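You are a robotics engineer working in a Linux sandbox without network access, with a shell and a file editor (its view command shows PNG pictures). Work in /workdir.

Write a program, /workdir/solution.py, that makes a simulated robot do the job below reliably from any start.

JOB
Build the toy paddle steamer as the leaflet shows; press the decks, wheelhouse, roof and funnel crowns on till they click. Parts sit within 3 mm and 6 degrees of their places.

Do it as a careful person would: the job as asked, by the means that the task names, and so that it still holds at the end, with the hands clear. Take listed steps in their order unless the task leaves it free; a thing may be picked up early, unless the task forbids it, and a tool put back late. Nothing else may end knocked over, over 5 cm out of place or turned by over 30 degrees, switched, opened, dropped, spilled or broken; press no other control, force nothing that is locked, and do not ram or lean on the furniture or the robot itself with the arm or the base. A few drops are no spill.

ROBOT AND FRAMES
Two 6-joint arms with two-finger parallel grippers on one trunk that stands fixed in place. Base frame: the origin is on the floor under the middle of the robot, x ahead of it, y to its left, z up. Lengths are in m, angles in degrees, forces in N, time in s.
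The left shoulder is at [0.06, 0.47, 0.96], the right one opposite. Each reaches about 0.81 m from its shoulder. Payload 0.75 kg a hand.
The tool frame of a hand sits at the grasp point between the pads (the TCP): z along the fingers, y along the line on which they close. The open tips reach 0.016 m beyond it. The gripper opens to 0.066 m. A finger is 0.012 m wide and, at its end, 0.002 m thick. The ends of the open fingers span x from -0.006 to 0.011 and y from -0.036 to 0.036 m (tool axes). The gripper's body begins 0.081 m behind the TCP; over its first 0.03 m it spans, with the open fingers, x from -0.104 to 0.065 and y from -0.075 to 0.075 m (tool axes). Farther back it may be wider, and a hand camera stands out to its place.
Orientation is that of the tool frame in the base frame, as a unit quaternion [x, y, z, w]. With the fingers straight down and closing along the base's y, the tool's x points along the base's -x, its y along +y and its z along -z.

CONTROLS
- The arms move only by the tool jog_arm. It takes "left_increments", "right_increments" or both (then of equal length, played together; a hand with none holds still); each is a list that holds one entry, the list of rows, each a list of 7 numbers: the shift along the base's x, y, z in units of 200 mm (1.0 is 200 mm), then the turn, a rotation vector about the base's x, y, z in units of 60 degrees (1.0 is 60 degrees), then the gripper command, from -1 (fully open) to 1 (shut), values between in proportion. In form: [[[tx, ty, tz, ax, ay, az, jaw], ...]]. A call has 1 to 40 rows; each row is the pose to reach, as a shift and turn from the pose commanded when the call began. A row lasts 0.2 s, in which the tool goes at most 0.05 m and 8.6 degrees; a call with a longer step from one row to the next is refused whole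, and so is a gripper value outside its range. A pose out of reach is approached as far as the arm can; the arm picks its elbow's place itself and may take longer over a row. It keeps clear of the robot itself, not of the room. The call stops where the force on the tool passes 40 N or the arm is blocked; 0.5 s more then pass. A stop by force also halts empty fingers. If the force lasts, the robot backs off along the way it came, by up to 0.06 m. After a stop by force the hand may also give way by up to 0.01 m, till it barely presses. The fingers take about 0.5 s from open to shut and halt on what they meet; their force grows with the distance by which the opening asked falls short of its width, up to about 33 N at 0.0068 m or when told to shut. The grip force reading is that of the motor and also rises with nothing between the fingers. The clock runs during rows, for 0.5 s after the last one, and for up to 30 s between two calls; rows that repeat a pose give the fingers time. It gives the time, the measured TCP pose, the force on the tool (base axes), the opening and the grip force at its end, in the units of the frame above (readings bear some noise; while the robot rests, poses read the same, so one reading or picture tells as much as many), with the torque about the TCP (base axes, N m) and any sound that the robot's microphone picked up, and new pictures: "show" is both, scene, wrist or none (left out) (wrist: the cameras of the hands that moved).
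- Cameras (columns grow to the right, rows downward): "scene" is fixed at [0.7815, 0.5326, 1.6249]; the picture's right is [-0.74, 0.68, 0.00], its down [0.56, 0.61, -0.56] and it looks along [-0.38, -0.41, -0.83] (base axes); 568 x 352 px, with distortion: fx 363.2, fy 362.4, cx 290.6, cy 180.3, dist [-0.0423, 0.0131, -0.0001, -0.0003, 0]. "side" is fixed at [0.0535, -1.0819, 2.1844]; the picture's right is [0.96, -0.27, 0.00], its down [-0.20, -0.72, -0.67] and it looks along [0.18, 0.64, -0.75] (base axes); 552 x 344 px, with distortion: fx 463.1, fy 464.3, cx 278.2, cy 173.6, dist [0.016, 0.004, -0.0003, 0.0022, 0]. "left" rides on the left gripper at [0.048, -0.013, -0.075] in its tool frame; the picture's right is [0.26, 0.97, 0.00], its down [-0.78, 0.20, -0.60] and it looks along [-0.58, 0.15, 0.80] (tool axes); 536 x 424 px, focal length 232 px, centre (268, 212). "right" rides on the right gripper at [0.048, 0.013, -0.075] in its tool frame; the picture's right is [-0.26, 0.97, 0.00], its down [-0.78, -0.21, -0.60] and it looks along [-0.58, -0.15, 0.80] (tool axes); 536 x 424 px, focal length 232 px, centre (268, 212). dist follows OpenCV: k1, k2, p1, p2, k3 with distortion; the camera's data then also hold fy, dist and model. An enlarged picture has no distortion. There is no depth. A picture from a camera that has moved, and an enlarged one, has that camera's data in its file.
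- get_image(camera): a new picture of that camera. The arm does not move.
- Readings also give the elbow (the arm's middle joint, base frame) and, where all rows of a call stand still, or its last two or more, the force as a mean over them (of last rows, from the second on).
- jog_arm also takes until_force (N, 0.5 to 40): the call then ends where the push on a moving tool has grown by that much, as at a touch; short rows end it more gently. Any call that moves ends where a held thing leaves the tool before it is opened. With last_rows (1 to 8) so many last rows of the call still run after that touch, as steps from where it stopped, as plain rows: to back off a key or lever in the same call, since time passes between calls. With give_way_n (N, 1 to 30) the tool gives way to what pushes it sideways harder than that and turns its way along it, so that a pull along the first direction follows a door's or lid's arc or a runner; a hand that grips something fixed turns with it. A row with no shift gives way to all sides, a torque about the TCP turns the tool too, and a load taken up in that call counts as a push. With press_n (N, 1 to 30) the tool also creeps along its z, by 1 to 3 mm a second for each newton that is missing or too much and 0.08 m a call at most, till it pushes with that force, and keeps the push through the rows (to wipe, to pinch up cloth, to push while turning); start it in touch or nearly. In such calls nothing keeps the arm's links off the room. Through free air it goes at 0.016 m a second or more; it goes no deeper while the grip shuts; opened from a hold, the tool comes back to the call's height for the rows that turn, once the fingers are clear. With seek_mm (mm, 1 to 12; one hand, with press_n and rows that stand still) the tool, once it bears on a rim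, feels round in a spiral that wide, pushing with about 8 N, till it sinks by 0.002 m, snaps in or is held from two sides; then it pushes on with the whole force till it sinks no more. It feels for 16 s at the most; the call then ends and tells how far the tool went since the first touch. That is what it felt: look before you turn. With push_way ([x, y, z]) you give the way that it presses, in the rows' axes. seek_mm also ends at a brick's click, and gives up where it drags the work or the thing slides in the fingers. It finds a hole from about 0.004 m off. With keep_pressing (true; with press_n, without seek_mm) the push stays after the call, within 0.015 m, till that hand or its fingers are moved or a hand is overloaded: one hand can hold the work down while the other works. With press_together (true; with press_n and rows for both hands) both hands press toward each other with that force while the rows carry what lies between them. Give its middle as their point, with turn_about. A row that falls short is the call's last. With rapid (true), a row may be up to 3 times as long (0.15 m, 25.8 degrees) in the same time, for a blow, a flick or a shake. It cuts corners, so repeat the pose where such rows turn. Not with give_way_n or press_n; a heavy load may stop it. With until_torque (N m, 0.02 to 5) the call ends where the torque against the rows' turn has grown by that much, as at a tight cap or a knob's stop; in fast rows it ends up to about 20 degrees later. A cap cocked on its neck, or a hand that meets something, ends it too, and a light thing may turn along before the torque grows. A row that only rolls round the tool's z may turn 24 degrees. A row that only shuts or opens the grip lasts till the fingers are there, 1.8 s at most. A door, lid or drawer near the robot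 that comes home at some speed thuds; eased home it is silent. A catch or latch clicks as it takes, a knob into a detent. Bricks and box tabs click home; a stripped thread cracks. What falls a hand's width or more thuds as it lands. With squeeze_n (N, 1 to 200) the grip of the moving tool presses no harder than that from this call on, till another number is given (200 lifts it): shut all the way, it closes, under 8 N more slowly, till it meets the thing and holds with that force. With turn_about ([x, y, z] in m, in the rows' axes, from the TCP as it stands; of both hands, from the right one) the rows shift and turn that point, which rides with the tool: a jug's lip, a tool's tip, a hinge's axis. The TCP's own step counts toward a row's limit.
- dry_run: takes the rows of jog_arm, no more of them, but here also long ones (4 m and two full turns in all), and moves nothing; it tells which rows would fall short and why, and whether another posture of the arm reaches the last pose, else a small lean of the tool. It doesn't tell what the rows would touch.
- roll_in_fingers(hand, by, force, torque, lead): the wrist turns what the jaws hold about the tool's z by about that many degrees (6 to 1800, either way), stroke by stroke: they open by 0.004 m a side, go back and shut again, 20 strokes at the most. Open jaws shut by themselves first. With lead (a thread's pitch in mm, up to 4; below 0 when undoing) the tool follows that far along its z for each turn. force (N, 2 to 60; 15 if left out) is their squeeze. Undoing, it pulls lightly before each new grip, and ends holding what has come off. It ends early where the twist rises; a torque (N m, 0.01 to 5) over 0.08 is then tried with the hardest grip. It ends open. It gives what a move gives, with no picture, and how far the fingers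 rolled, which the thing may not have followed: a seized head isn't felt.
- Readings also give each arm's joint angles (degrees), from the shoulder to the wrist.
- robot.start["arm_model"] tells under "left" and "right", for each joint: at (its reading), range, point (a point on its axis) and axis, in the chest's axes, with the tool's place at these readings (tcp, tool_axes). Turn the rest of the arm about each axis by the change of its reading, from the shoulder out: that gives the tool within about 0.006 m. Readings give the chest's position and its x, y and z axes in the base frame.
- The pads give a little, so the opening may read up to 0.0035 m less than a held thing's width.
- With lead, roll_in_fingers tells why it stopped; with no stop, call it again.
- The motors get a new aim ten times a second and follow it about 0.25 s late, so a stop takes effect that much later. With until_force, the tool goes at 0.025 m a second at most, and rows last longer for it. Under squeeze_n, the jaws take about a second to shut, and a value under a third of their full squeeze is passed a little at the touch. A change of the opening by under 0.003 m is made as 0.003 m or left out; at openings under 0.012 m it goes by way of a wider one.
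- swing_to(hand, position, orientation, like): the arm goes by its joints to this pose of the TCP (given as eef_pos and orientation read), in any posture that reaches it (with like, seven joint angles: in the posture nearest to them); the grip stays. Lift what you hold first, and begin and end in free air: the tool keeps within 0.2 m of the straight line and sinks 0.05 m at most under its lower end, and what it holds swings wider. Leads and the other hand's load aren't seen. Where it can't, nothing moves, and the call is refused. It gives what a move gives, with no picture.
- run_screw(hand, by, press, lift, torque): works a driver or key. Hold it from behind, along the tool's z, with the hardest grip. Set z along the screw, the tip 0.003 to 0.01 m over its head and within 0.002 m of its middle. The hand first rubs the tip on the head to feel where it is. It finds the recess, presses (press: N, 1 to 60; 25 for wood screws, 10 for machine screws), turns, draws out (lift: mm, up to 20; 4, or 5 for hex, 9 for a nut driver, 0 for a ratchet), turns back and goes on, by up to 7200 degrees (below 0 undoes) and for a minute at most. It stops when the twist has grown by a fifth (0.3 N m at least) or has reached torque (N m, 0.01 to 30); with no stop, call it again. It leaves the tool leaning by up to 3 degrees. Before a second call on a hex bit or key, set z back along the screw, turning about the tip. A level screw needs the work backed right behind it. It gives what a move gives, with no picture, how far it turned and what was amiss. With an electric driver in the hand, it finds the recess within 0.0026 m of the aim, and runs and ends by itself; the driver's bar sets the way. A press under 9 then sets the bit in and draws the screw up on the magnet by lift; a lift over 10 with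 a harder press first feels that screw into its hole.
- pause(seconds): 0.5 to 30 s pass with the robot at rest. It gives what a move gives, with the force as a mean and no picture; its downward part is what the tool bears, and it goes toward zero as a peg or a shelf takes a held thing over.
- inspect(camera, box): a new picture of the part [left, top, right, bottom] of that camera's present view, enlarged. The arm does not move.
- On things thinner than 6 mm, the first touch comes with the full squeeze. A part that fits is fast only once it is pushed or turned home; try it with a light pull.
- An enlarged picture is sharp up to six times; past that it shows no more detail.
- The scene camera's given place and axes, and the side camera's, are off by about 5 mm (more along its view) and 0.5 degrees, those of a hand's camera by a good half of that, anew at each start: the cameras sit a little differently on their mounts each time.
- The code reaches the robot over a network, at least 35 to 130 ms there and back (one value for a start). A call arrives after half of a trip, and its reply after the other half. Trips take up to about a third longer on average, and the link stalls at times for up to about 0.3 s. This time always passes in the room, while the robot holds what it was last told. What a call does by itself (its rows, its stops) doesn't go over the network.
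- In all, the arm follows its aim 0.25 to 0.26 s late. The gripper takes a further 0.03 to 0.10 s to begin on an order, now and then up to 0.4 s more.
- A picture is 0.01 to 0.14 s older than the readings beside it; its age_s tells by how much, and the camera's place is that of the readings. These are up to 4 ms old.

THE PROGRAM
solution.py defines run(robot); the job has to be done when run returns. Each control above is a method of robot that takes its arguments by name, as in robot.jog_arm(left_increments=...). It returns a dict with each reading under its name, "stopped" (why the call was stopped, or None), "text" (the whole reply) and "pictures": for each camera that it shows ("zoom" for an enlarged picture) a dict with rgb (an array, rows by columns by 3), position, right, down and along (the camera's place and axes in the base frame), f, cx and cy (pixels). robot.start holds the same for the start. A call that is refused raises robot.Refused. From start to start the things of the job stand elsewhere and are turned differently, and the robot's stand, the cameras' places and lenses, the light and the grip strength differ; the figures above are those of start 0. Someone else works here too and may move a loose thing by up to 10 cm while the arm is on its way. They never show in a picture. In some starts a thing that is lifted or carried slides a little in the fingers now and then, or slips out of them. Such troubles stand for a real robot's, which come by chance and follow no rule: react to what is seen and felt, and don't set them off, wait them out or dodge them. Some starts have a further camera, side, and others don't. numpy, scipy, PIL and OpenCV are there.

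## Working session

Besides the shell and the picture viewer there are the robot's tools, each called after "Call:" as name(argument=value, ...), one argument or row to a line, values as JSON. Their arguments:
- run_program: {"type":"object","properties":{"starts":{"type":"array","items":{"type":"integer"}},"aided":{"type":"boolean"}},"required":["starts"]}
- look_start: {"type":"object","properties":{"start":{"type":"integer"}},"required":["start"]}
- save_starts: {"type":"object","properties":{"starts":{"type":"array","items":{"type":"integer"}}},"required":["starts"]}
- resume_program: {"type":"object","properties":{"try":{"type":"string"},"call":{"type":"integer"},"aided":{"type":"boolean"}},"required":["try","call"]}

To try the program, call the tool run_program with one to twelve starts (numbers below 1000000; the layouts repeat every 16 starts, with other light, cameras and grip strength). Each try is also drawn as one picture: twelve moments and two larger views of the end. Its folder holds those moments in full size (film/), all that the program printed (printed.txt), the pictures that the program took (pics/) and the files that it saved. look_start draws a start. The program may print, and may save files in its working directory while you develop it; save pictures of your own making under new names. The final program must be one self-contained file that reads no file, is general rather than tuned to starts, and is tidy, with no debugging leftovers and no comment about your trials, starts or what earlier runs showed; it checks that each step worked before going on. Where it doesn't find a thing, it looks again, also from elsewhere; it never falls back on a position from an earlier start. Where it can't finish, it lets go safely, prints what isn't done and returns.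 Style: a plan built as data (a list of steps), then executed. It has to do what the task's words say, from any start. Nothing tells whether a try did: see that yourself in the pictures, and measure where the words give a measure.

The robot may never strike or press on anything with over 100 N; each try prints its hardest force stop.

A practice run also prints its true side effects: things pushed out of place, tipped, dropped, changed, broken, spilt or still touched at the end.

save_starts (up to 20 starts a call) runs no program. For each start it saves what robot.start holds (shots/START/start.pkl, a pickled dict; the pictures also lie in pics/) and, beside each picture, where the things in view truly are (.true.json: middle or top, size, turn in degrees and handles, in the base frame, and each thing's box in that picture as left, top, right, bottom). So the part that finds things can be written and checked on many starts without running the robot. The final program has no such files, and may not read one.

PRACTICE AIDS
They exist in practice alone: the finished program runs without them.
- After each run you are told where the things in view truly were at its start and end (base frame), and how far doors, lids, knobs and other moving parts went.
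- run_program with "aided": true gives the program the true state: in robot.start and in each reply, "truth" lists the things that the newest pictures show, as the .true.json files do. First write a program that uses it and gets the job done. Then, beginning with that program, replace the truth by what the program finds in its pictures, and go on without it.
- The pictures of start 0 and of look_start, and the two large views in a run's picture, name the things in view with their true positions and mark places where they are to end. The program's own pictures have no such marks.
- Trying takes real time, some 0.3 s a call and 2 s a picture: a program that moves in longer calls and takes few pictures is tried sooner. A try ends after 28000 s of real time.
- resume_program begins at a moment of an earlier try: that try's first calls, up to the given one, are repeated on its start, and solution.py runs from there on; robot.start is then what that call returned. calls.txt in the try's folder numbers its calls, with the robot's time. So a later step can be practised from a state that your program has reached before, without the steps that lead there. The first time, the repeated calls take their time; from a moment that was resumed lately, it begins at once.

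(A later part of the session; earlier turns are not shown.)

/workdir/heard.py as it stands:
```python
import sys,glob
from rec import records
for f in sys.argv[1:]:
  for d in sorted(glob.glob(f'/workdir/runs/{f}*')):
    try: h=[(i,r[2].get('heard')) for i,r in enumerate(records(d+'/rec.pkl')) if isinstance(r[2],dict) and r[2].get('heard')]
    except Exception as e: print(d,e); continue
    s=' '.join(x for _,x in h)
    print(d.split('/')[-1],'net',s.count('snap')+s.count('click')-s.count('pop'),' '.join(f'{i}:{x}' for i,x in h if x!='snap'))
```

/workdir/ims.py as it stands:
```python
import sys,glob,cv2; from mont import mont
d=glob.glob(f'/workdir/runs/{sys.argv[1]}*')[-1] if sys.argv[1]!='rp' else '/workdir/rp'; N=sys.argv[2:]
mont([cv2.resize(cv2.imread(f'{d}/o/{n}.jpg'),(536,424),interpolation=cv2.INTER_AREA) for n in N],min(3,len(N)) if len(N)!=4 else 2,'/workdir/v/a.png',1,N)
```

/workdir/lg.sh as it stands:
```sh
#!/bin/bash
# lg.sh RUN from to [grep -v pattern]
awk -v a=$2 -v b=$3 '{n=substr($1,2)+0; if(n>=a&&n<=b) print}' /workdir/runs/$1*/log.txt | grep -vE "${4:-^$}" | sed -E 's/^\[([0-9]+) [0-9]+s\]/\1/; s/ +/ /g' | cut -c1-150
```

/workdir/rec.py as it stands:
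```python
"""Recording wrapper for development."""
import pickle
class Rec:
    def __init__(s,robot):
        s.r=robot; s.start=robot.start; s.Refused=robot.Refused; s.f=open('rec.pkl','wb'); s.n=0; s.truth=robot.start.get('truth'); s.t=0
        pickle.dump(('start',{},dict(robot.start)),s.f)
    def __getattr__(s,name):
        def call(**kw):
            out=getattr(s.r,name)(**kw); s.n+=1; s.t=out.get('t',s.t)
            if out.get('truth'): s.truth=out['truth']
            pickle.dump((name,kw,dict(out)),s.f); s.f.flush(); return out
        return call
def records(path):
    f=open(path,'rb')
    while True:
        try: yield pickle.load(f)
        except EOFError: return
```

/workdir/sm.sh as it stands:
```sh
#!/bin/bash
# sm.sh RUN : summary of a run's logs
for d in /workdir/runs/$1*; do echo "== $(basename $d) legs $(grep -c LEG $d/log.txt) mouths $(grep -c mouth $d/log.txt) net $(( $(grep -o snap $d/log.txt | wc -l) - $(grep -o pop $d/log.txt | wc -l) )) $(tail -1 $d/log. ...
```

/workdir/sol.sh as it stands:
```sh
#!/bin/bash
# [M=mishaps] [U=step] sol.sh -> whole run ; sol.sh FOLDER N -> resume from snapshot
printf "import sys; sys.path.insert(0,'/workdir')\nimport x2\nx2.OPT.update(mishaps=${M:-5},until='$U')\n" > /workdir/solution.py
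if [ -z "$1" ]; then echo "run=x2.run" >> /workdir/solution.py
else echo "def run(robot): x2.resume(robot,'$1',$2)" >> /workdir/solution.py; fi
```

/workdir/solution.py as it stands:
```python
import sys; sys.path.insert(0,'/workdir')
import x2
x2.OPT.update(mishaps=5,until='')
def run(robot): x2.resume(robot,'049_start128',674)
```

Call:
resume_program(
  try="049_start128",
  call=674,
)

```text
start 128: the program ran to its end; ended at 971 s after 187 calls; force stops 0; side effects: none; picture: runs/051_start128/film.png
truly, at the start (base frame, m): boat hull middle [0.538, 0.08, 0.763], turned -77.0 degrees; ballast bar middle [0.361, 0.073, 0.746], turned -16.0 degrees; clockwork motor middle [0.51, -0.158, 0.749], turned -48.0 degrees; paddle wheel middle [0.44, -0.033, 0.763], turned -90.0 degrees; deck pillar middle [0.345, 0.429, 0.759], turned 120.0 degrees; deck pillar middle [0.462, 0.254, 0.759], turned 57.0 degrees; deck pillar middle [0.443, 0.111, 0.759], turned -154.0 degrees; deck pillar middle [0.598, 0.236, 0.759], turned 9.0 degrees; boat funnel middle [0.627, -0.248, 0.761], turned 98.0 degrees; boat funnel middle [0.681, -0.279, 0.761], turned 62.0 degrees; boat saloon middle [0.414, 0.438, 0.752], turned 103.0 degrees; boat mast middle [0.362, 0.385, 0.79], turned -76.0 degrees; boat flag middle [0.265, 0.329, 0.748], turned 170.0 degrees; life ring middle [0.393, 0.259, 0.768], turned -76.0 degrees; main deck middle [0.498, 0.397, 0.747], turned -77.0 degrees; funnel crown middle [0.574, -0.352, 0.745], turned -2.0 degrees
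truly, at the end (base frame, m): boat hull middle [0.427, 0.01, 0.763], turned 80.0 degrees; clockwork motor middle [0.417, -0.045, 0.753], turned 80.0 degrees; paddle wheel middle [0.407, -0.112, 0.766], turned -100.0 degrees; deck pillar middle [0.417, 0.062, 0.788], turned 145.0 degrees; deck pillar middle [0.433, -0.061, 0.788], turned 91.0 degrees; deck pillar middle [0.454, 0.055, 0.788], turned -61.0 degrees; boat funnel middle [0.418, -0.037, 0.83], turned 134.0 degrees; boat funnel middle [0.424, -0.003, 0.83], turned 116.0 degrees; boat saloon middle [0.425, 0.001, 0.788], turned 80.0 degrees; boat mast middle [0.443, 0.101, 0.808], turned 138.0 degrees; boat flag middle [0.441, 0.088, 0.846], turned 79.0 degrees; life ring middle [0.448, 0.126, 0.779], turned 7.0 degrees; main deck middle [0.426, 0.005, 0.776], turned 80.0 degrees; funnel crown middle [0.418, -0.037, 0.851], turned 123.0 degrees; funnel crown middle [0.424, -0.003, 0.851], turned 105.0 degrees; upper deck middle [0.425, 0.0, 0.811], turned 80.0 degrees
```

```bash
cd /workdir && ./lg.sh 051_start128 674 780 "approach|look|inhand" | grep -E "LEG|push|tamp|PLACED|MISHAP"; M=8 ./sol.sh
```

```text
674 LEG crown -> forward crown right cost 8.0 tilt 15/15 skew 0 pinch [-0. -0. 5.] spare [16. 16.] [ 0.36 -0.04] [0.43 0.01] real 0 cpu 1 rss 164
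699 push 8 [-0.1 0.4 0.6] F [2.6, 1.9, 7.2] {'heard': 'snap'}
700 push 15 [-1.7 1.1 0.6] F [2.2, 3.3, 11.0] 
701 push 22 [-3.8 2.1 0.1] F [3.5, 3.5, 17.8] 
702 push 28 [-5.6 3. -0.6] F [4.4, 7.4, 22.1] 
703 push 3 [-6.9 2.9 0.3] F [0.8, 1.9, 1.5] 
717 tamp 8 [ 0.6 0.8 -0.1] F [1.8, 3.6, 9.4] 
718 tamp 15 [-1.3 -1.3 -1. ] F [2.6, 3.5, 14.6] 
719 tamp 22 [-2.2 -2.5 -0.8] F [2.2, 4.3, 19.0] 
720 tamp 28 [-4.3 -5. -2.2] F [3.2, 2.5, 25.9] {'heard': 'snap'}
721 tamp 3 [-4.9 -5.9 -0.9] F [-0.7, -1.7, 2.2] 
723 PLACED forward crown crown [ 0.5 -0.4 -0.2] [0.9 1.1 0.5]
723 LEG roof -> roof right cost 10.6 tilt 20/20 skew 0 pinch [ 0. 0. 15.] spare [16. 16.] [ 0.54 -0.27] [0.44 0.04] real 132 cpu 3 rss 173
750 push 8 [-2.5 1.6 0.2] F [-0.4, -0.6, 2.8] 
751 push 15 [-4.4 2.3 -0.1] F [2.6, 4.6, 11.2] 
752 push 22 [-6.5 3.4 -0.5] F [3.9, 5.8, 16.2] 
753 push 28 [-10.1 5.3 -1.6] F [3.2, 5.5, 22.5] {'heard': 'snap'}
754 push 3 [-12.6 5.8 -0.8] F [-3.2, -4.6, -1.0] 
757 PLACED roof roof [ 0.4 -0.1 -0.2] [ 0.3 0.4 -0.2]
757 LEG mast -> mast left cost 5.4 tilt 5/5 skew 0 pinch [-0. 0. 58.] spare [16. 16.] [0.36 0.39] [0.44 0.1 ] real 225 cpu 5 rss 175
```

Call:
run_program(
  starts=[138,40,57,27,49],
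)

```text
start 138: the program ran to its end; ended at 1141 s after 1023 calls; force stops 0; side effects: none; picture: runs/052_start138/film.png
truly, at the start (base frame, m): boat hull middle [0.587, -0.136, 0.767], turned -79.0 degrees; ballast bar middle [0.475, -0.046, 0.75], turned -166.0 degrees; clockwork motor middle [0.407, -0.111, 0.753], turned 47.0 degrees; paddle wheel middle [0.455, -0.178, 0.767], turned -93.0 degrees; deck pillar middle [0.427, 0.259, 0.763], turned 56.0 degrees; deck pillar middle [0.438, 0.014, 0.763], turned -2.0 degrees; deck pillar middle [0.531, 0.044, 0.763], turned -171.0 degrees; deck pillar middle [0.421, -0.036, 0.763], turned 102.0 degrees; boat funnel middle [0.533, -0.36, 0.765], turned -170.0 degrees; boat funnel middle [0.459, -0.345, 0.765], turned -142.0 degrees; boat saloon middle [0.541, 0.105, 0.756], turned -96.0 degrees; boat mast middle [0.483, 0.177, 0.794], turned -105.0 degrees; boat flag middle [0.444, 0.17, 0.77], turned -141.0 degrees; life ring middle [0.45, 0.051, 0.772], turned -105.0 degrees; main deck middle [0.638, 0.144, 0.752], turned -93.0 degrees; funnel crown middle [0.439, -0.43, 0.75], turned 11.0 degrees
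truly, at the end (base frame, m): boat hull middle [0.476, -0.154, 0.767], turned 157.0 degrees; ballast bar middle [0.446, -0.142, 0.754], turned 157.0 degrees; clockwork motor middle [0.527, -0.176, 0.758], turned -23.0 degrees; paddle wheel middle [0.591, -0.2, 0.771], turned 157.0 degrees; deck pillar middle [0.438, -0.117, 0.793], turned 103.0 degrees; deck pillar middle [0.547, -0.163, 0.793], turned -80.0 degrees; deck pillar middle [0.423, -0.152, 0.793], turned 115.0 degrees; deck pillar middle [0.532, -0.198, 0.793], turned 44.0 degrees; boat funnel middle [0.488, -0.159, 0.835], turned -172.0 degrees; boat funnel middle [0.519, -0.172, 0.835], turned 124.0 degrees; boat saloon middle [0.485, -0.158, 0.792], turned 157.0 degrees; boat mast middle [0.391, -0.118, 0.812], turned 166.0 degrees; boat flag middle [0.402, -0.124, 0.85], turned 156.0 degrees; life ring middle [0.367, -0.108, 0.783], turned -175.0 degrees; main deck middle [0.48, -0.156, 0.78], turned 157.0 degrees; funnel crown middle [0.488, -0.159, 0.856], turned -113.0 degrees

start 40: the program ran to its end; ended at 1005 s after 808 calls; force stops 0; side effects: none; picture: runs/052_start40/film.png
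truly, at the start (base frame, m): boat hull middle [0.503, -0.08, 0.757], turned -85.0 degrees; ballast bar middle [0.339, 0.041, 0.74], turned 92.0 degrees; clockwork motor middle [0.365, -0.225, 0.743], turned 170.0 degrees; paddle wheel middle [0.398, -0.07, 0.756], turned -71.0 degrees; deck pillar middle [0.325, 0.316, 0.753], turned 150.0 degrees; deck pillar middle [0.464, 0.113, 0.753], turned -101.0 degrees; deck pillar middle [0.304, 0.096, 0.753], turned 12.0 degrees; deck pillar middle [0.38, 0.074, 0.753], turned 89.0 degrees; boat funnel middle [0.44, -0.378, 0.755], turned -77.0 degrees; boat funnel middle [0.376, -0.166, 0.755], turned 161.0 degrees; boat saloon middle [0.463, 0.282, 0.745], turned 87.0 degrees; boat mast middle [0.406, 0.287, 0.784], turned -90.0 degrees; boat flag middle [0.578, 0.078, 0.742], turned -72.0 degrees; life ring middle [0.407, 0.157, 0.762], turned -90.0 degrees; main deck middle [0.542, 0.22, 0.741], turned -96.0 degrees; funnel crown middle [0.372, -0.34, 0.739], turned 56.0 degrees
truly, at the end (base frame, m): boat hull middle [0.39, -0.042, 0.757], turned 140.0 degrees; ballast bar middle [0.366, -0.022, 0.744], turned 140.0 degrees; clockwork motor middle [0.433, -0.078, 0.747], turned -40.0 degrees; paddle wheel middle [0.485, -0.122, 0.76], turned -40.0 degrees; deck pillar middle [0.341, -0.025, 0.782], turned -15.0 degrees; deck pillar middle [0.365, 0.004, 0.782], turned -114.0 degrees; deck pillar middle [0.431, -0.101, 0.782], turned 61.0 degrees; deck pillar middle [0.455, -0.072, 0.782], turned -13.0 degrees; boat funnel middle [0.4, -0.05, 0.824], turned -106.0 degrees; boat funnel middle [0.426, -0.072, 0.824], turned -72.0 degrees; boat saloon middle [0.398, -0.048, 0.782], turned -40.0 degrees; boat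 mast middle [0.32, 0.017, 0.802], turned 121.0 degrees; boat flag middle [0.33, 0.009, 0.84], turned 140.0 degrees; life ring middle [0.3, 0.034, 0.773], turned -137.0 degrees; main deck middle [0.394, -0.045, 0.769], turned 140.0 degrees; funnel crown middle [0.426, -0.072, 0.846], turned -8.0 degrees

start 57: the program ran to its end; ended at 1002 s after 948 calls; force stops 0; side effects: none; picture: runs/052_start57/film.png
truly, at the start (base frame, m): boat hull middle [0.526, 0.036, 0.772], turned -85.0 degrees; ballast bar middle [0.32, 0.118, 0.755], turned -167.0 degrees; clockwork motor middle [0.425, 0.035, 0.758], turned -54.0 degrees; paddle wheel middle [0.429, -0.058, 0.771], turned -87.0 degrees; deck pillar middle [0.369, 0.358, 0.768], turned -51.0 degrees; deck pillar middle [0.277, 0.079, 0.768], turned 103.0 degrees; deck pillar middle [0.261, 0.11, 0.768], turned -58.0 degrees; deck pillar middle [0.275, 0.393, 0.768], turned 82.0 degrees; boat funnel middle [0.63, -0.341, 0.77], turned 44.0 degrees; boat funnel middle [0.343, -0.057, 0.77], turned -31.0 degrees; boat saloon middle [0.389, 0.301, 0.761], turned -76.0 degrees; boat mast middle [0.302, 0.354, 0.799], turned -73.0 degrees; boat flag middle [0.412, 0.324, 0.752], turned -52.0 degrees; life ring middle [0.339, 0.229, 0.777], turned -73.0 degrees; main deck middle [0.462, 0.335, 0.756], turned 115.0 degrees; funnel crown middle [0.42, -0.243, 0.754], turned 66.0 degrees
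truly, at the end (base frame, m): boat hull middle [0.382, 0.046, 0.772], turned 33.0 degrees; ballast bar middle [0.409, 0.064, 0.759], turned 33.0 degrees; clockwork motor middle [0.335, 0.016, 0.762], turned -147.0 degrees; paddle wheel middle [0.278, -0.022, 0.775], turned -146.0 degrees; deck pillar middle [0.335, -0.008, 0.797], turned -21.0 degrees; deck pillar middle [0.314, 0.024, 0.797], turned -93.0 degrees; deck pillar middle [0.412, 0.089, 0.797], turned 148.0 degrees; deck pillar middle [0.433, 0.058, 0.797], turned 163.0 degrees; boat funnel middle [0.371, 0.039, 0.839], turned 23.0 degrees; boat funnel middle [0.343, 0.02, 0.839], turned 36.0 degrees; boat saloon middle [0.374, 0.041, 0.797], turned -147.0 degrees; boat mast middle [0.459, 0.097, 0.817], turned 149.0 degrees; boat flag middle [0.449, 0.09, 0.855], turned 34.0 degrees; life ring middle [0.48, 0.111, 0.788], turned -155.0 degrees; main deck middle [0.378, 0.044, 0.784], turned 33.0 degrees; funnel crown middle [0.343, 0.02, 0.861], turned -172.0 degrees

start 27: the program ran to its end; ended at 933 s after 872 calls; force stops 0; side effects: none; picture: runs/052_start27/film.png
truly, at the start (base frame, m): boat hull middle [0.573, -0.141, 0.762], turned -91.0 degrees; ballast bar middle [0.358, 0.297, 0.745], turned 97.0 degrees; clockwork motor middle [0.572, 0.111, 0.748], turned -113.0 degrees; paddle wheel middle [0.452, -0.108, 0.762], turned -75.0 degrees; deck pillar middle [0.574, 0.362, 0.758], turned -39.0 degrees; deck pillar middle [0.361, 0.063, 0.758], turned -161.0 degrees; deck pillar middle [0.486, 0.014, 0.758], turned 179.0 degrees; deck pillar middle [0.477, 0.115, 0.758], turned -115.0 degrees; boat funnel middle [0.386, -0.234, 0.76], turned -21.0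 degrees; boat funnel middle [0.471, -0.193, 0.76], turned 172.0 degrees; boat saloon middle [0.527, 0.274, 0.751], turned -99.0 degrees; boat mast middle [0.459, 0.306, 0.789], turned -93.0 degrees; boat flag middle [0.413, 0.393, 0.747], turned 163.0 degrees; life ring middle [0.452, 0.177, 0.767], turned -93.0 degrees; main deck middle [0.606, 0.254, 0.747], turned -89.0 degrees; funnel crown middle [0.361, -0.18, 0.745], turned 124.0 degrees
truly, at the end (base frame, m): boat hull middle [0.378, 0.022, 0.762], turned 107.0 degrees; ballast bar middle [0.369, 0.053, 0.749], turned 107.0 degrees; clockwork motor middle [0.395, -0.031, 0.752], turned -72.0 degrees; paddle wheel middle [0.416, -0.096, 0.766], turned -72.0 degrees; deck pillar middle [0.382, 0.075, 0.787], turned 120.0 degrees; deck pillar middle [0.345, 0.064, 0.787], turned -133.0 degrees; boat funnel middle [0.392, -0.022, 0.83], turned -136.0 degrees; boat funnel middle [0.382, 0.01, 0.83], turned -99.0 degrees; boat saloon middle [0.381, 0.013, 0.787], turned -73.0 degrees; boat mast middle [0.351, 0.11, 0.807], turned 40.0 degrees; boat flag middle [0.355, 0.098, 0.845], turned 108.0 degrees; life ring middle [0.343, 0.135, 0.778], turned -128.0 degrees; main deck middle [0.38, 0.018, 0.775], turned 107.0 degrees; funnel crown middle [0.392, -0.022, 0.851], turned 6.0 degrees; funnel crown middle [0.382, 0.01, 0.851], turned 144.0 degrees; upper deck middle [0.381, 0.013, 0.811], turned 107.0 degrees

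start 49: the program ran to its end; ended at 981 s after 843 calls; force stops 0; side effects: none; picture: runs/052_start49/film.png
truly, at the start (base frame, m): boat hull middle [0.476, -0.125, 0.761], turned -100.0 degrees; ballast bar middle [0.374, -0.05, 0.744], turned -48.0 degrees; clockwork motor middle [0.318, 0.03, 0.747], turned 87.0 degrees; paddle wheel middle [0.369, -0.126, 0.761], turned -79.0 degrees; deck pillar middle [0.351, -0.051, 0.757], turned -43.0 degrees; deck pillar middle [0.356, 0.303, 0.757], turned -118.0 degrees; deck pillar middle [0.536, 0.265, 0.757], turned -122.0 degrees; deck pillar middle [0.371, 0.054, 0.757], turned -163.0 degrees; boat funnel middle [0.552, -0.094, 0.759], turned -173.0 degrees; boat funnel middle [0.324, -0.476, 0.759], turned 19.0 degrees; boat saloon middle [0.505, 0.191, 0.75], turned -104.0 degrees; boat mast middle [0.442, 0.245, 0.788], turned -100.0 degrees; boat flag middle [0.611, 0.2, 0.754], turned 121.0 degrees; life ring middle [0.421, 0.116, 0.766], turned -100.0 degrees; main deck middle [0.567, 0.148, 0.746], turned -100.0 degrees; funnel crown middle [0.221, -0.465, 0.744], turned -136.0 degrees
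truly, at the end (base frame, m): boat hull middle [0.417, -0.07, 0.761], turned -103.0 degrees; ballast bar middle [0.41, -0.101, 0.748], turned -103.0 degrees; clockwork motor middle [0.43, -0.015, 0.751], turned 77.0 degrees; paddle wheel middle [0.445, 0.051, 0.765], turned -104.0 degrees; deck pillar middle [0.451, -0.007, 0.786], turned -87.0 degrees; deck pillar middle [0.415, 0.002, 0.786], turned -29.0 degrees; deck pillar middle [0.387, -0.113, 0.786], turned -135.0 degrees; deck pillar middle [0.424, -0.122, 0.786], turned -143.0 degrees; boat funnel middle [0.42, -0.057, 0.829], turned -130.0 degrees; boat funnel middle [0.428, -0.024, 0.829], turned -56.0 degrees; boat saloon middle [0.419, -0.06, 0.786], turned 77.0 degrees; boat mast middle [0.395, -0.159, 0.806], turned -47.0 degrees; boat flag middle [0.398, -0.147, 0.844], turned -104.0 degrees; life ring middle [0.389, -0.184, 0.777], turned 114.0 degrees; main deck middle [0.418, -0.065, 0.774], turned -103.0 degrees; funnel crown middle [0.42, -0.057, 0.85], turned 130.0 degrees
```

```bash
cd /workdir; ./sm.sh 052; python heard.py 051 052; python - <<'E'
from rec import records
for i,r in enumerate(records('runs/051_start128/rec.pkl')):
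    if r[2].get('heard'): print(i+674,r[0],r[2]['heard'],r[2].get('right_contact_force'))
E
./lg.sh 051_start128 692 704
```

```text
== 052_start138 legs 30 mouths 26 net 6 [1022 1137s] PLACED flag flag [0.2 0.2 1.3] [ 0.3  0.1 -0.5]
[331 397s] MISHAP the hand cannot get to its place
[352 413s] hunt []
[368 435s] MISHAP stopped in row 4 (left hand): the held thing left the tool; the commanded pose is now the measured one
[385 446s] hunt []
[389 455s] MISHAP the saloon is not where it was
[409 468s] hunt []
[890 980s] MISHAP the mast is not in its seat
[911 996s] hunt []
== 052_start27 legs 26 mouths 25 net 6 [871 930s] PLACED flag flag [ 0.2 -0.2  1.1] [-0.5  0.4  0.4]
[515 570s] MISHAP the upper deck is not where it was
[535 581s] hunt []
== 052_start40 legs 23 mouths 23 net 6 [807 1001s] PLACED flag flag [0.1 0.1 1.2] [-0.3 -0.  -0.1]
== 052_start49 legs 25 mouths 25 net 6 [842 976s] PLACED flag flag [-0.5  0.1  1.2] [ 0.2  0.6 -0.5]
== 052_start57 legs 23 mouths 29 net 6 [947 997s] PLACED flag flag [ 0.2 -0.3 -0. ] [-0.  -0.3  0.8]
[838 901s] MISHAP the life ring has shifted in the fingers
[882 933s] hunt []
051_start128 net 2 24:pop
052_start138 net 6 
052_start27 net 6 
052_start40 net 6 
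052_start49 net 6 
052_start57 net 6 
698 jog_arm pop [0.3, 1.1, 1.3]
699 jog_arm snap [2.6, 1.9, 7.2]
720 jog_arm snap [3.2, 2.5, 25.9]
753 jog_arm snap [3.2, 5.5, 22.5]
692 look hull 0.96 d0.3/0.1; funnel 0.99 d0.1/0.1; crown 0.85 d0.1/0.0
693 approach 8 2 [ 0.6 -0.6 0.2] 
694 approach 8 0.7 [ 1.2 -0.4 3.3] 
695 approach 8 0 [ 0.7 -0.2 -0.4] 
696 approach 8 0 [-0.5 0.1 -0.6] 
696 mouth [0. 0.5 7.9]
697 down 4.0 [0.2 0.4 5.6] F [-0.9, -0.6, 2.6] 
698 down 0.0 [0.3 0.1 0.9] F [0.3, 1.1, 1.3] {'heard': 'pop'}
699 push 8 [-0.1 0.4 0.6] F [2.6, 1.9, 7.2] {'heard': 'snap'}
700 push 15 [-1.7 1.1 0.6] F [2.2, 3.3, 11.0] 
701 push 22 [-3.8 2.1 0.1] F [3.5, 3.5, 17.8] 
702 push 28 [-5.6 3. -0.6] F [4.4, 7.4, 22.1] 
703 push 3 [-6.9 2.9 0.3] F [0.8, 1.9, 1.5] 
```

```bash
cd /workdir && ./lg.sh 052_start138 312 332; echo; ./lg.sh 052_start138 874 892; ./lg.sh 052_start138 911 945 "approach|look"; echo; ./lg.sh 052_start57 790 840 "approach"
```

```text
312 approach 12 0.7 [0.3 0.2 1.9] 
313 approach 12 0 [0.3 0.3 1.2] 
314 approach 12 0 [-0. -0.4 -0.9] 
314 mouth [-0. 0.5 11.6]
316 look hull 0.92 d0.4/0.1; paddle wheel 0.97 d0.3/0.3
316 down 7.3 [0.7 0.8 5.4] F [-0.8, 0.3, 0.0] 
318 look hull 0.90 d0.2/0.1; paddle wheel 0.95 d0.1/0.2
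318 down 3.0 [-0.3 -1.5 5.1] F [-0.5, 0.5, 0.5] 
321 JUMP paddle wheel 0.94>0.59
321 look hull 0.90 d0.3/0.5; paddle wheel 0.94 d1.7/11.4
321 PLACED paddle wheel paddle wheel [ 0.4 -1.6 -0.5] [ -0.1 -0.1 -11.4]
321 LEG saloon -> table left cost 28.4 tilt 25/25 skew 5 pinch [20. -0. 17.] spare [17. 16.] [0.55 0.13] [ 0.51 -0.01] real 551 cpu 94 rss 733
324 look saloon 0.98 d0.8/0.1
325 approach 16 2 [2.4 0.3 5.2] 
326 approach 16 0.7 [1.5 0.4 1.9] 
327 approach 16 0 [-1.3 0.1 -1.4] 
328 look saloon 0.99 d0.4/0.1
329 approach 10 2 [ 0.4 -0.4 2.7] 
330 approach 0 2 [-1. -0.9 4.4] 
331 approach 0 0.7 [ 1.7 -0.9 4.8] TOUCH
331 MISHAP the hand cannot get to its place

874 approach 19 0 [ 0.5 0.4 -1.3] 
875 look hull 0.89 d0.3/0.1; mast 0.79 d0.2/0.4
876 approach 16 2 [ 0.3 0.7 -1.8] 
877 approach 16 0.7 [-0.8 0.3 -0.8] 
878 approach 16 0 [-2. 1.3 -1.4] 
879 approach 16 0 [ 0.1 -1.2 1.4] 
880 approach 16 0 [ 0.5 -0.9 2.2] 
880 mouth [-0.9 0.7 17.7]
881 down 13.3 [-0.3 0. 14.4] F [-4.1, 5.8, 0.7] 
882 down 8.8 [-0.8 0.8 11.2] F [0.2, -1.3, 1.9] 
883 down 4.4 [-1. 0.6 6.5] F [0.7, -0.8, 1.1] 
884 down 0.0 [-0.7 0.7 2.1] F [-0.3, -1.3, 0.5] 
885 push 8 [ 1.7 -1.8 -1. ] F [-1.9, 3.0, 3.9] 
886 push 15 [ 3. -3.5 -1. ] F [2.1, -2.2, 13.1] 
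887 push 3 [ 4.1 -4.4 -1.2] F [-2.9, 3.6, 1.0] 
890 JUMP mast 0.90>0.90
890 look hull 0.90 d1.5/0.8; mast 0.90 d5.6/2.5
890 PLACED mast mast [-2.8 1.7 -1.9] [ 1.6 1.8 -0.6]
890 MISHAP the mast is not in its seat
911 hunt []
911 LEG mast -> mast right cost 7.4 tilt 10/10 skew 0 pinch [ 0. 0. 58.] spare [16. 16.] [ 0.4 -0.12] [ 0.4 -0.12] real 1418 cpu 128 rss 733
913 JUMP mast 0.98>0.94
920 grip 10.5 11.6
923 down 0.0 [-0.6 0.5 0.9] F [-1.1, -2.3, 0.8] 
924 push 8 [-0.4 1. 0.2] F [0.5, 1.3, 2.5] 
925 push 15 [-0.4 1.1 0.1] F [0.7, 1.6, 11.0] 
926 push 3 [-0.4 1.2 0.2] F [-0.8, -1.6, 0.5] 
929 PLACED mast mast [-1. 0.1 -1.3] [ 0. -0.8 -0. ]
929 LEG life ring -> life ring right cost 10.5 tilt 20/20 skew 0 pinch [-0. 0. 6.] spare [16. 16.] [0.46 0.05] [ 0.37 -0.11] real 1480 cpu 129 rss 733
939 grip 24.5 26.0
941 inhand [-0.4 -0.3 1. -0.6 0. -0. ]

791 look mast 0.96 d0.5/0.2
792 grip 10.5 11.6
794 look mast 0.89 d0.5/0.2
794 inhand [ 0.2 -0.5 0.1 -0.4 0.1 0. ]
796 look hull 0.84 d0.9/0.1; mast 0.88 d1.0/0.3
798 look hull 0.93 d0.3/0.1; mast 0.92 d0.5/0.5
800 look hull 0.95 d0.2/0.0; mast 0.90 d0.1/0.1
803 mouth [ 0.1 -0.2 15.3]
804 down 11.5 [-0.1 -0.4 11.1] F [1.2, -1.7, 0.6] 
805 down 7.6 [-0.5 0.6 7.5] F [-0.3, 0.9, 0.9] 
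806 down 3.8 [-0.6 0.4 3.3] F [0.9, 0.1, 0.9] 
807 down 0.0 [-0.4 0.3 0.2] F [-0.1, -0.1, 2.4] 
808 push 8 [-0.3 0.3 0.1] F [1.0, -2.1, 9.1] 
809 push 15 [-0.4 0.5 0.1] F [0.9, -1.0, 11.5] 
810 push 3 [-0.4 0.5 0.1] F [0.6, 0.3, 5.1] 
813 look hull 0.93 d0.4/0.2; mast 0.97 d0.6/0.0
813 PLACED mast mast [-0.5 -0.4 -0. ] [0. 0. 0.]
813 LEG life ring -> life ring left cost 6.5 tilt 6/5 skew 0 pinch [ 0. -0. 6.] spare [16. 16.] [0.34 0.24] [0.49 0.12] real 1320 cpu 118 rss 729
815 look life ring 0.77 d0.1/0.4
817 look life ring 0.78 d0.1/0.1
820 look life ring 0.80 d0.3/0.1
821 grip 24.6 26.0
823 look life ring 0.82 d0.2/0.7
823 inhand [-0. 0.1 1.4 -0.3 -0.6 -0.1]
825 look hull 0.89 d0.6/0.0; life ring 0.71 d0.1/0.4
827 look hull 0.93 d0.7/0.1; life ring 0.80 d0.2/0.3
830 look hull 0.91 d0.4/0.0; life ring 0.85 d0.1/0.0
835 mouth [ 0.8 1.1 13.2]
837 look hull 0.92 d0.3/0.1
838 look hull 0.93 d0.2/0.1
838 MISHAP the life ring has shifted in the fingers
840 look life ring 0.80 d0.2/1.0
840 inhand [-0.2 -0.1 1.6 0.5 -1.1 -0.1]
```

```bash
cd /workdir && ./lg.sh 052_start57 830 915 | head -80; python ims.py 052_start57 830 837 838 840
```

```text
830 look hull 0.91 d0.4/0.0; life ring 0.85 d0.1/0.0
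831 approach 14 2 [0.5 0.1 2.8] 
832 approach 14 0.7 [-1.1 -0.9 0.5] 
833 approach 14 0 [-0.8 0.1 -2.1] 
834 approach 14 0 [ 0.3 1.1 -0.9] 
835 approach 14 0 [ 0. 1.4 -0.3] 
835 mouth [ 0.8 1.1 13.2]
837 look hull 0.92 d0.3/0.1
838 look hull 0.93 d0.2/0.1
838 MISHAP the life ring has shifted in the fingers
840 look life ring 0.80 d0.2/1.0
840 inhand [-0.2 -0.1 1.6 0.5 -1.1 -0.1]
842 look rack 0.83 d0.4/0.1; life ring 0.77 d0.1/0.7
843 approach 25 2 [-1.3 0.8 0.7] 
844 look rack 0.88 d0.3/0.1; life ring 0.84 d0.1/0.5
845 approach 19 2 [-0.6 0.3 1. ] 
846 look rack 0.91 d0.2/0.0; life ring 0.84 d0.1/0.3
847 approach 16 2 [0.2 0.6 1.7] 
848 approach 16 0.7 [-0.4 0.4 0.2] 
849 approach 16 0 [-0.4 0.6 -0.9] 
850 approach 16 0 [ 0.5 -0.5 1.6] 
851 approach 16 0 [ 0.9 -1.2 0.1] 
851 mouth [ 1.5 0.5 15.6]
853 look rack 1.00 d0.3/0.0; life ring 0.81 d0.0/0.2
853 down 11.9 [ 0. -0.6 11.3] F [0.6, -0.2, 1.4] 
855 look rack 0.95 d0.2/0.0; life ring 0.79 d0.1/0.1
855 down 8.3 [-0.1 -0.9 7.9] F [0.8, -0.6, 1.0] 
857 look rack 0.95 d0.2/0.0; life ring 0.79 d0.0/0.1
857 down 4.6 [-1. -0.5 4.2] F [0.1, 0.4, 0.6] 
859 JUMP life ring 0.79>0.79
859 look rack 0.98 d0.2/0.0; life ring 0.79 d2.9/7.2
859 down 1.0 [ 0.6 -1. 2.5] F [0.0, 0.0, 2.4] 
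862 look rack 0.97 d0.5/0.4; life ring 0.78 d0.9/0.8
862 PLACED rack life ring [-0.4 -0.7 0.3] [-0.2 0.8 -0.2]
882 hunt []
882 LEG life ring -> life ring left cost 7.6 tilt 6/5 skew 0 pinch [ 0. -0. 6.] spare [16. 16.] [0.34 0.24] [0.49 0.12] real 1388 cpu 120 rss 729
884 look rack 0.97 d0.8/0.1; life ring 0.76 d0.5/0.0
885 approach 10 2 [-1. -0.1 -0. ] 
886 look rack 0.99 d0.1/0.0; life ring 0.81 d0.1/0.0
887 approach 4 2 [-1. -0. 1.3] 
888 approach 0 2 [-0.3 -0.2 1.7] 
889 approach 0 0.7 [ 0.3 -0. 0.8] 
890 look rack 0.98 d0.2/0.0; life ring 0.79 d0.1/0.0
891 grip 24.6 26.0
893 look life ring 0.82 d0.8/2.1
893 inhand [ 0.2 0.2 0.7 -2.1 0.1 0.1]
895 look hull 0.89 d0.5/0.0; life ring 0.72 d0.3/0.4
896 approach 23 2 [ 1.1 -0.6 3.7] 
897 look hull 0.92 d0.4/0.1; life ring 0.80 d0.4/0.5
898 approach 17 2 [-0.5 -0.8 2.1] 
899 look hull 0.89 d0.3/0.0; life ring 0.80 d0.1/0.2
900 approach 14 2 [-1. -0.4 1. ] 
901 approach 14 0.7 [-0.9 0.2 -0.6] 
902 approach 14 0 [-0.6 0.2 -1. ] 
903 approach 14 0 [0.7 0.2 0.2] 
904 approach 14 0 [0.1 0.6 0.9] 
904 mouth [ 0.4 0.4 14.4]
906 look hull 0.92 d1.0/0.1; life ring 0.81 d0.3/0.2
906 down 10.2 [-0.1 0.5 9.9] F [-0.9, 1.3, 2.2] 
908 look hull 0.90 d0.3/0.1; life ring 0.74 d0.2/0.2
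908 down 6.1 [-0. -0.1 7.2] F [-2.7, 2.9, 0.9] 
910 look hull 0.87 d0.4/0.1; life ring 0.76 d0.3/0.5
910 down 2.0 [-0.4 0.6 1.5] F [-1.2, 2.5, 0.9] 
913 look hull 0.91 d1.1/0.2; life ring 0.93 d0.6/2.6
913 PLACED life ring life ring [-0.4 0.4 0.4] [-2.1 -1.1 -1.1]
913 LEG flag -> flag left cost 49.9 tilt 37/60 skew 0 pinch [1. 3. 9.] spare [ 6. 16.] [0.42 0.31] [0.46 0.12] real 1429 cpu 126 rss 729
915 JUMP flag 0.99>0.76
915 look flag 0.99 d1.3/9.3
```

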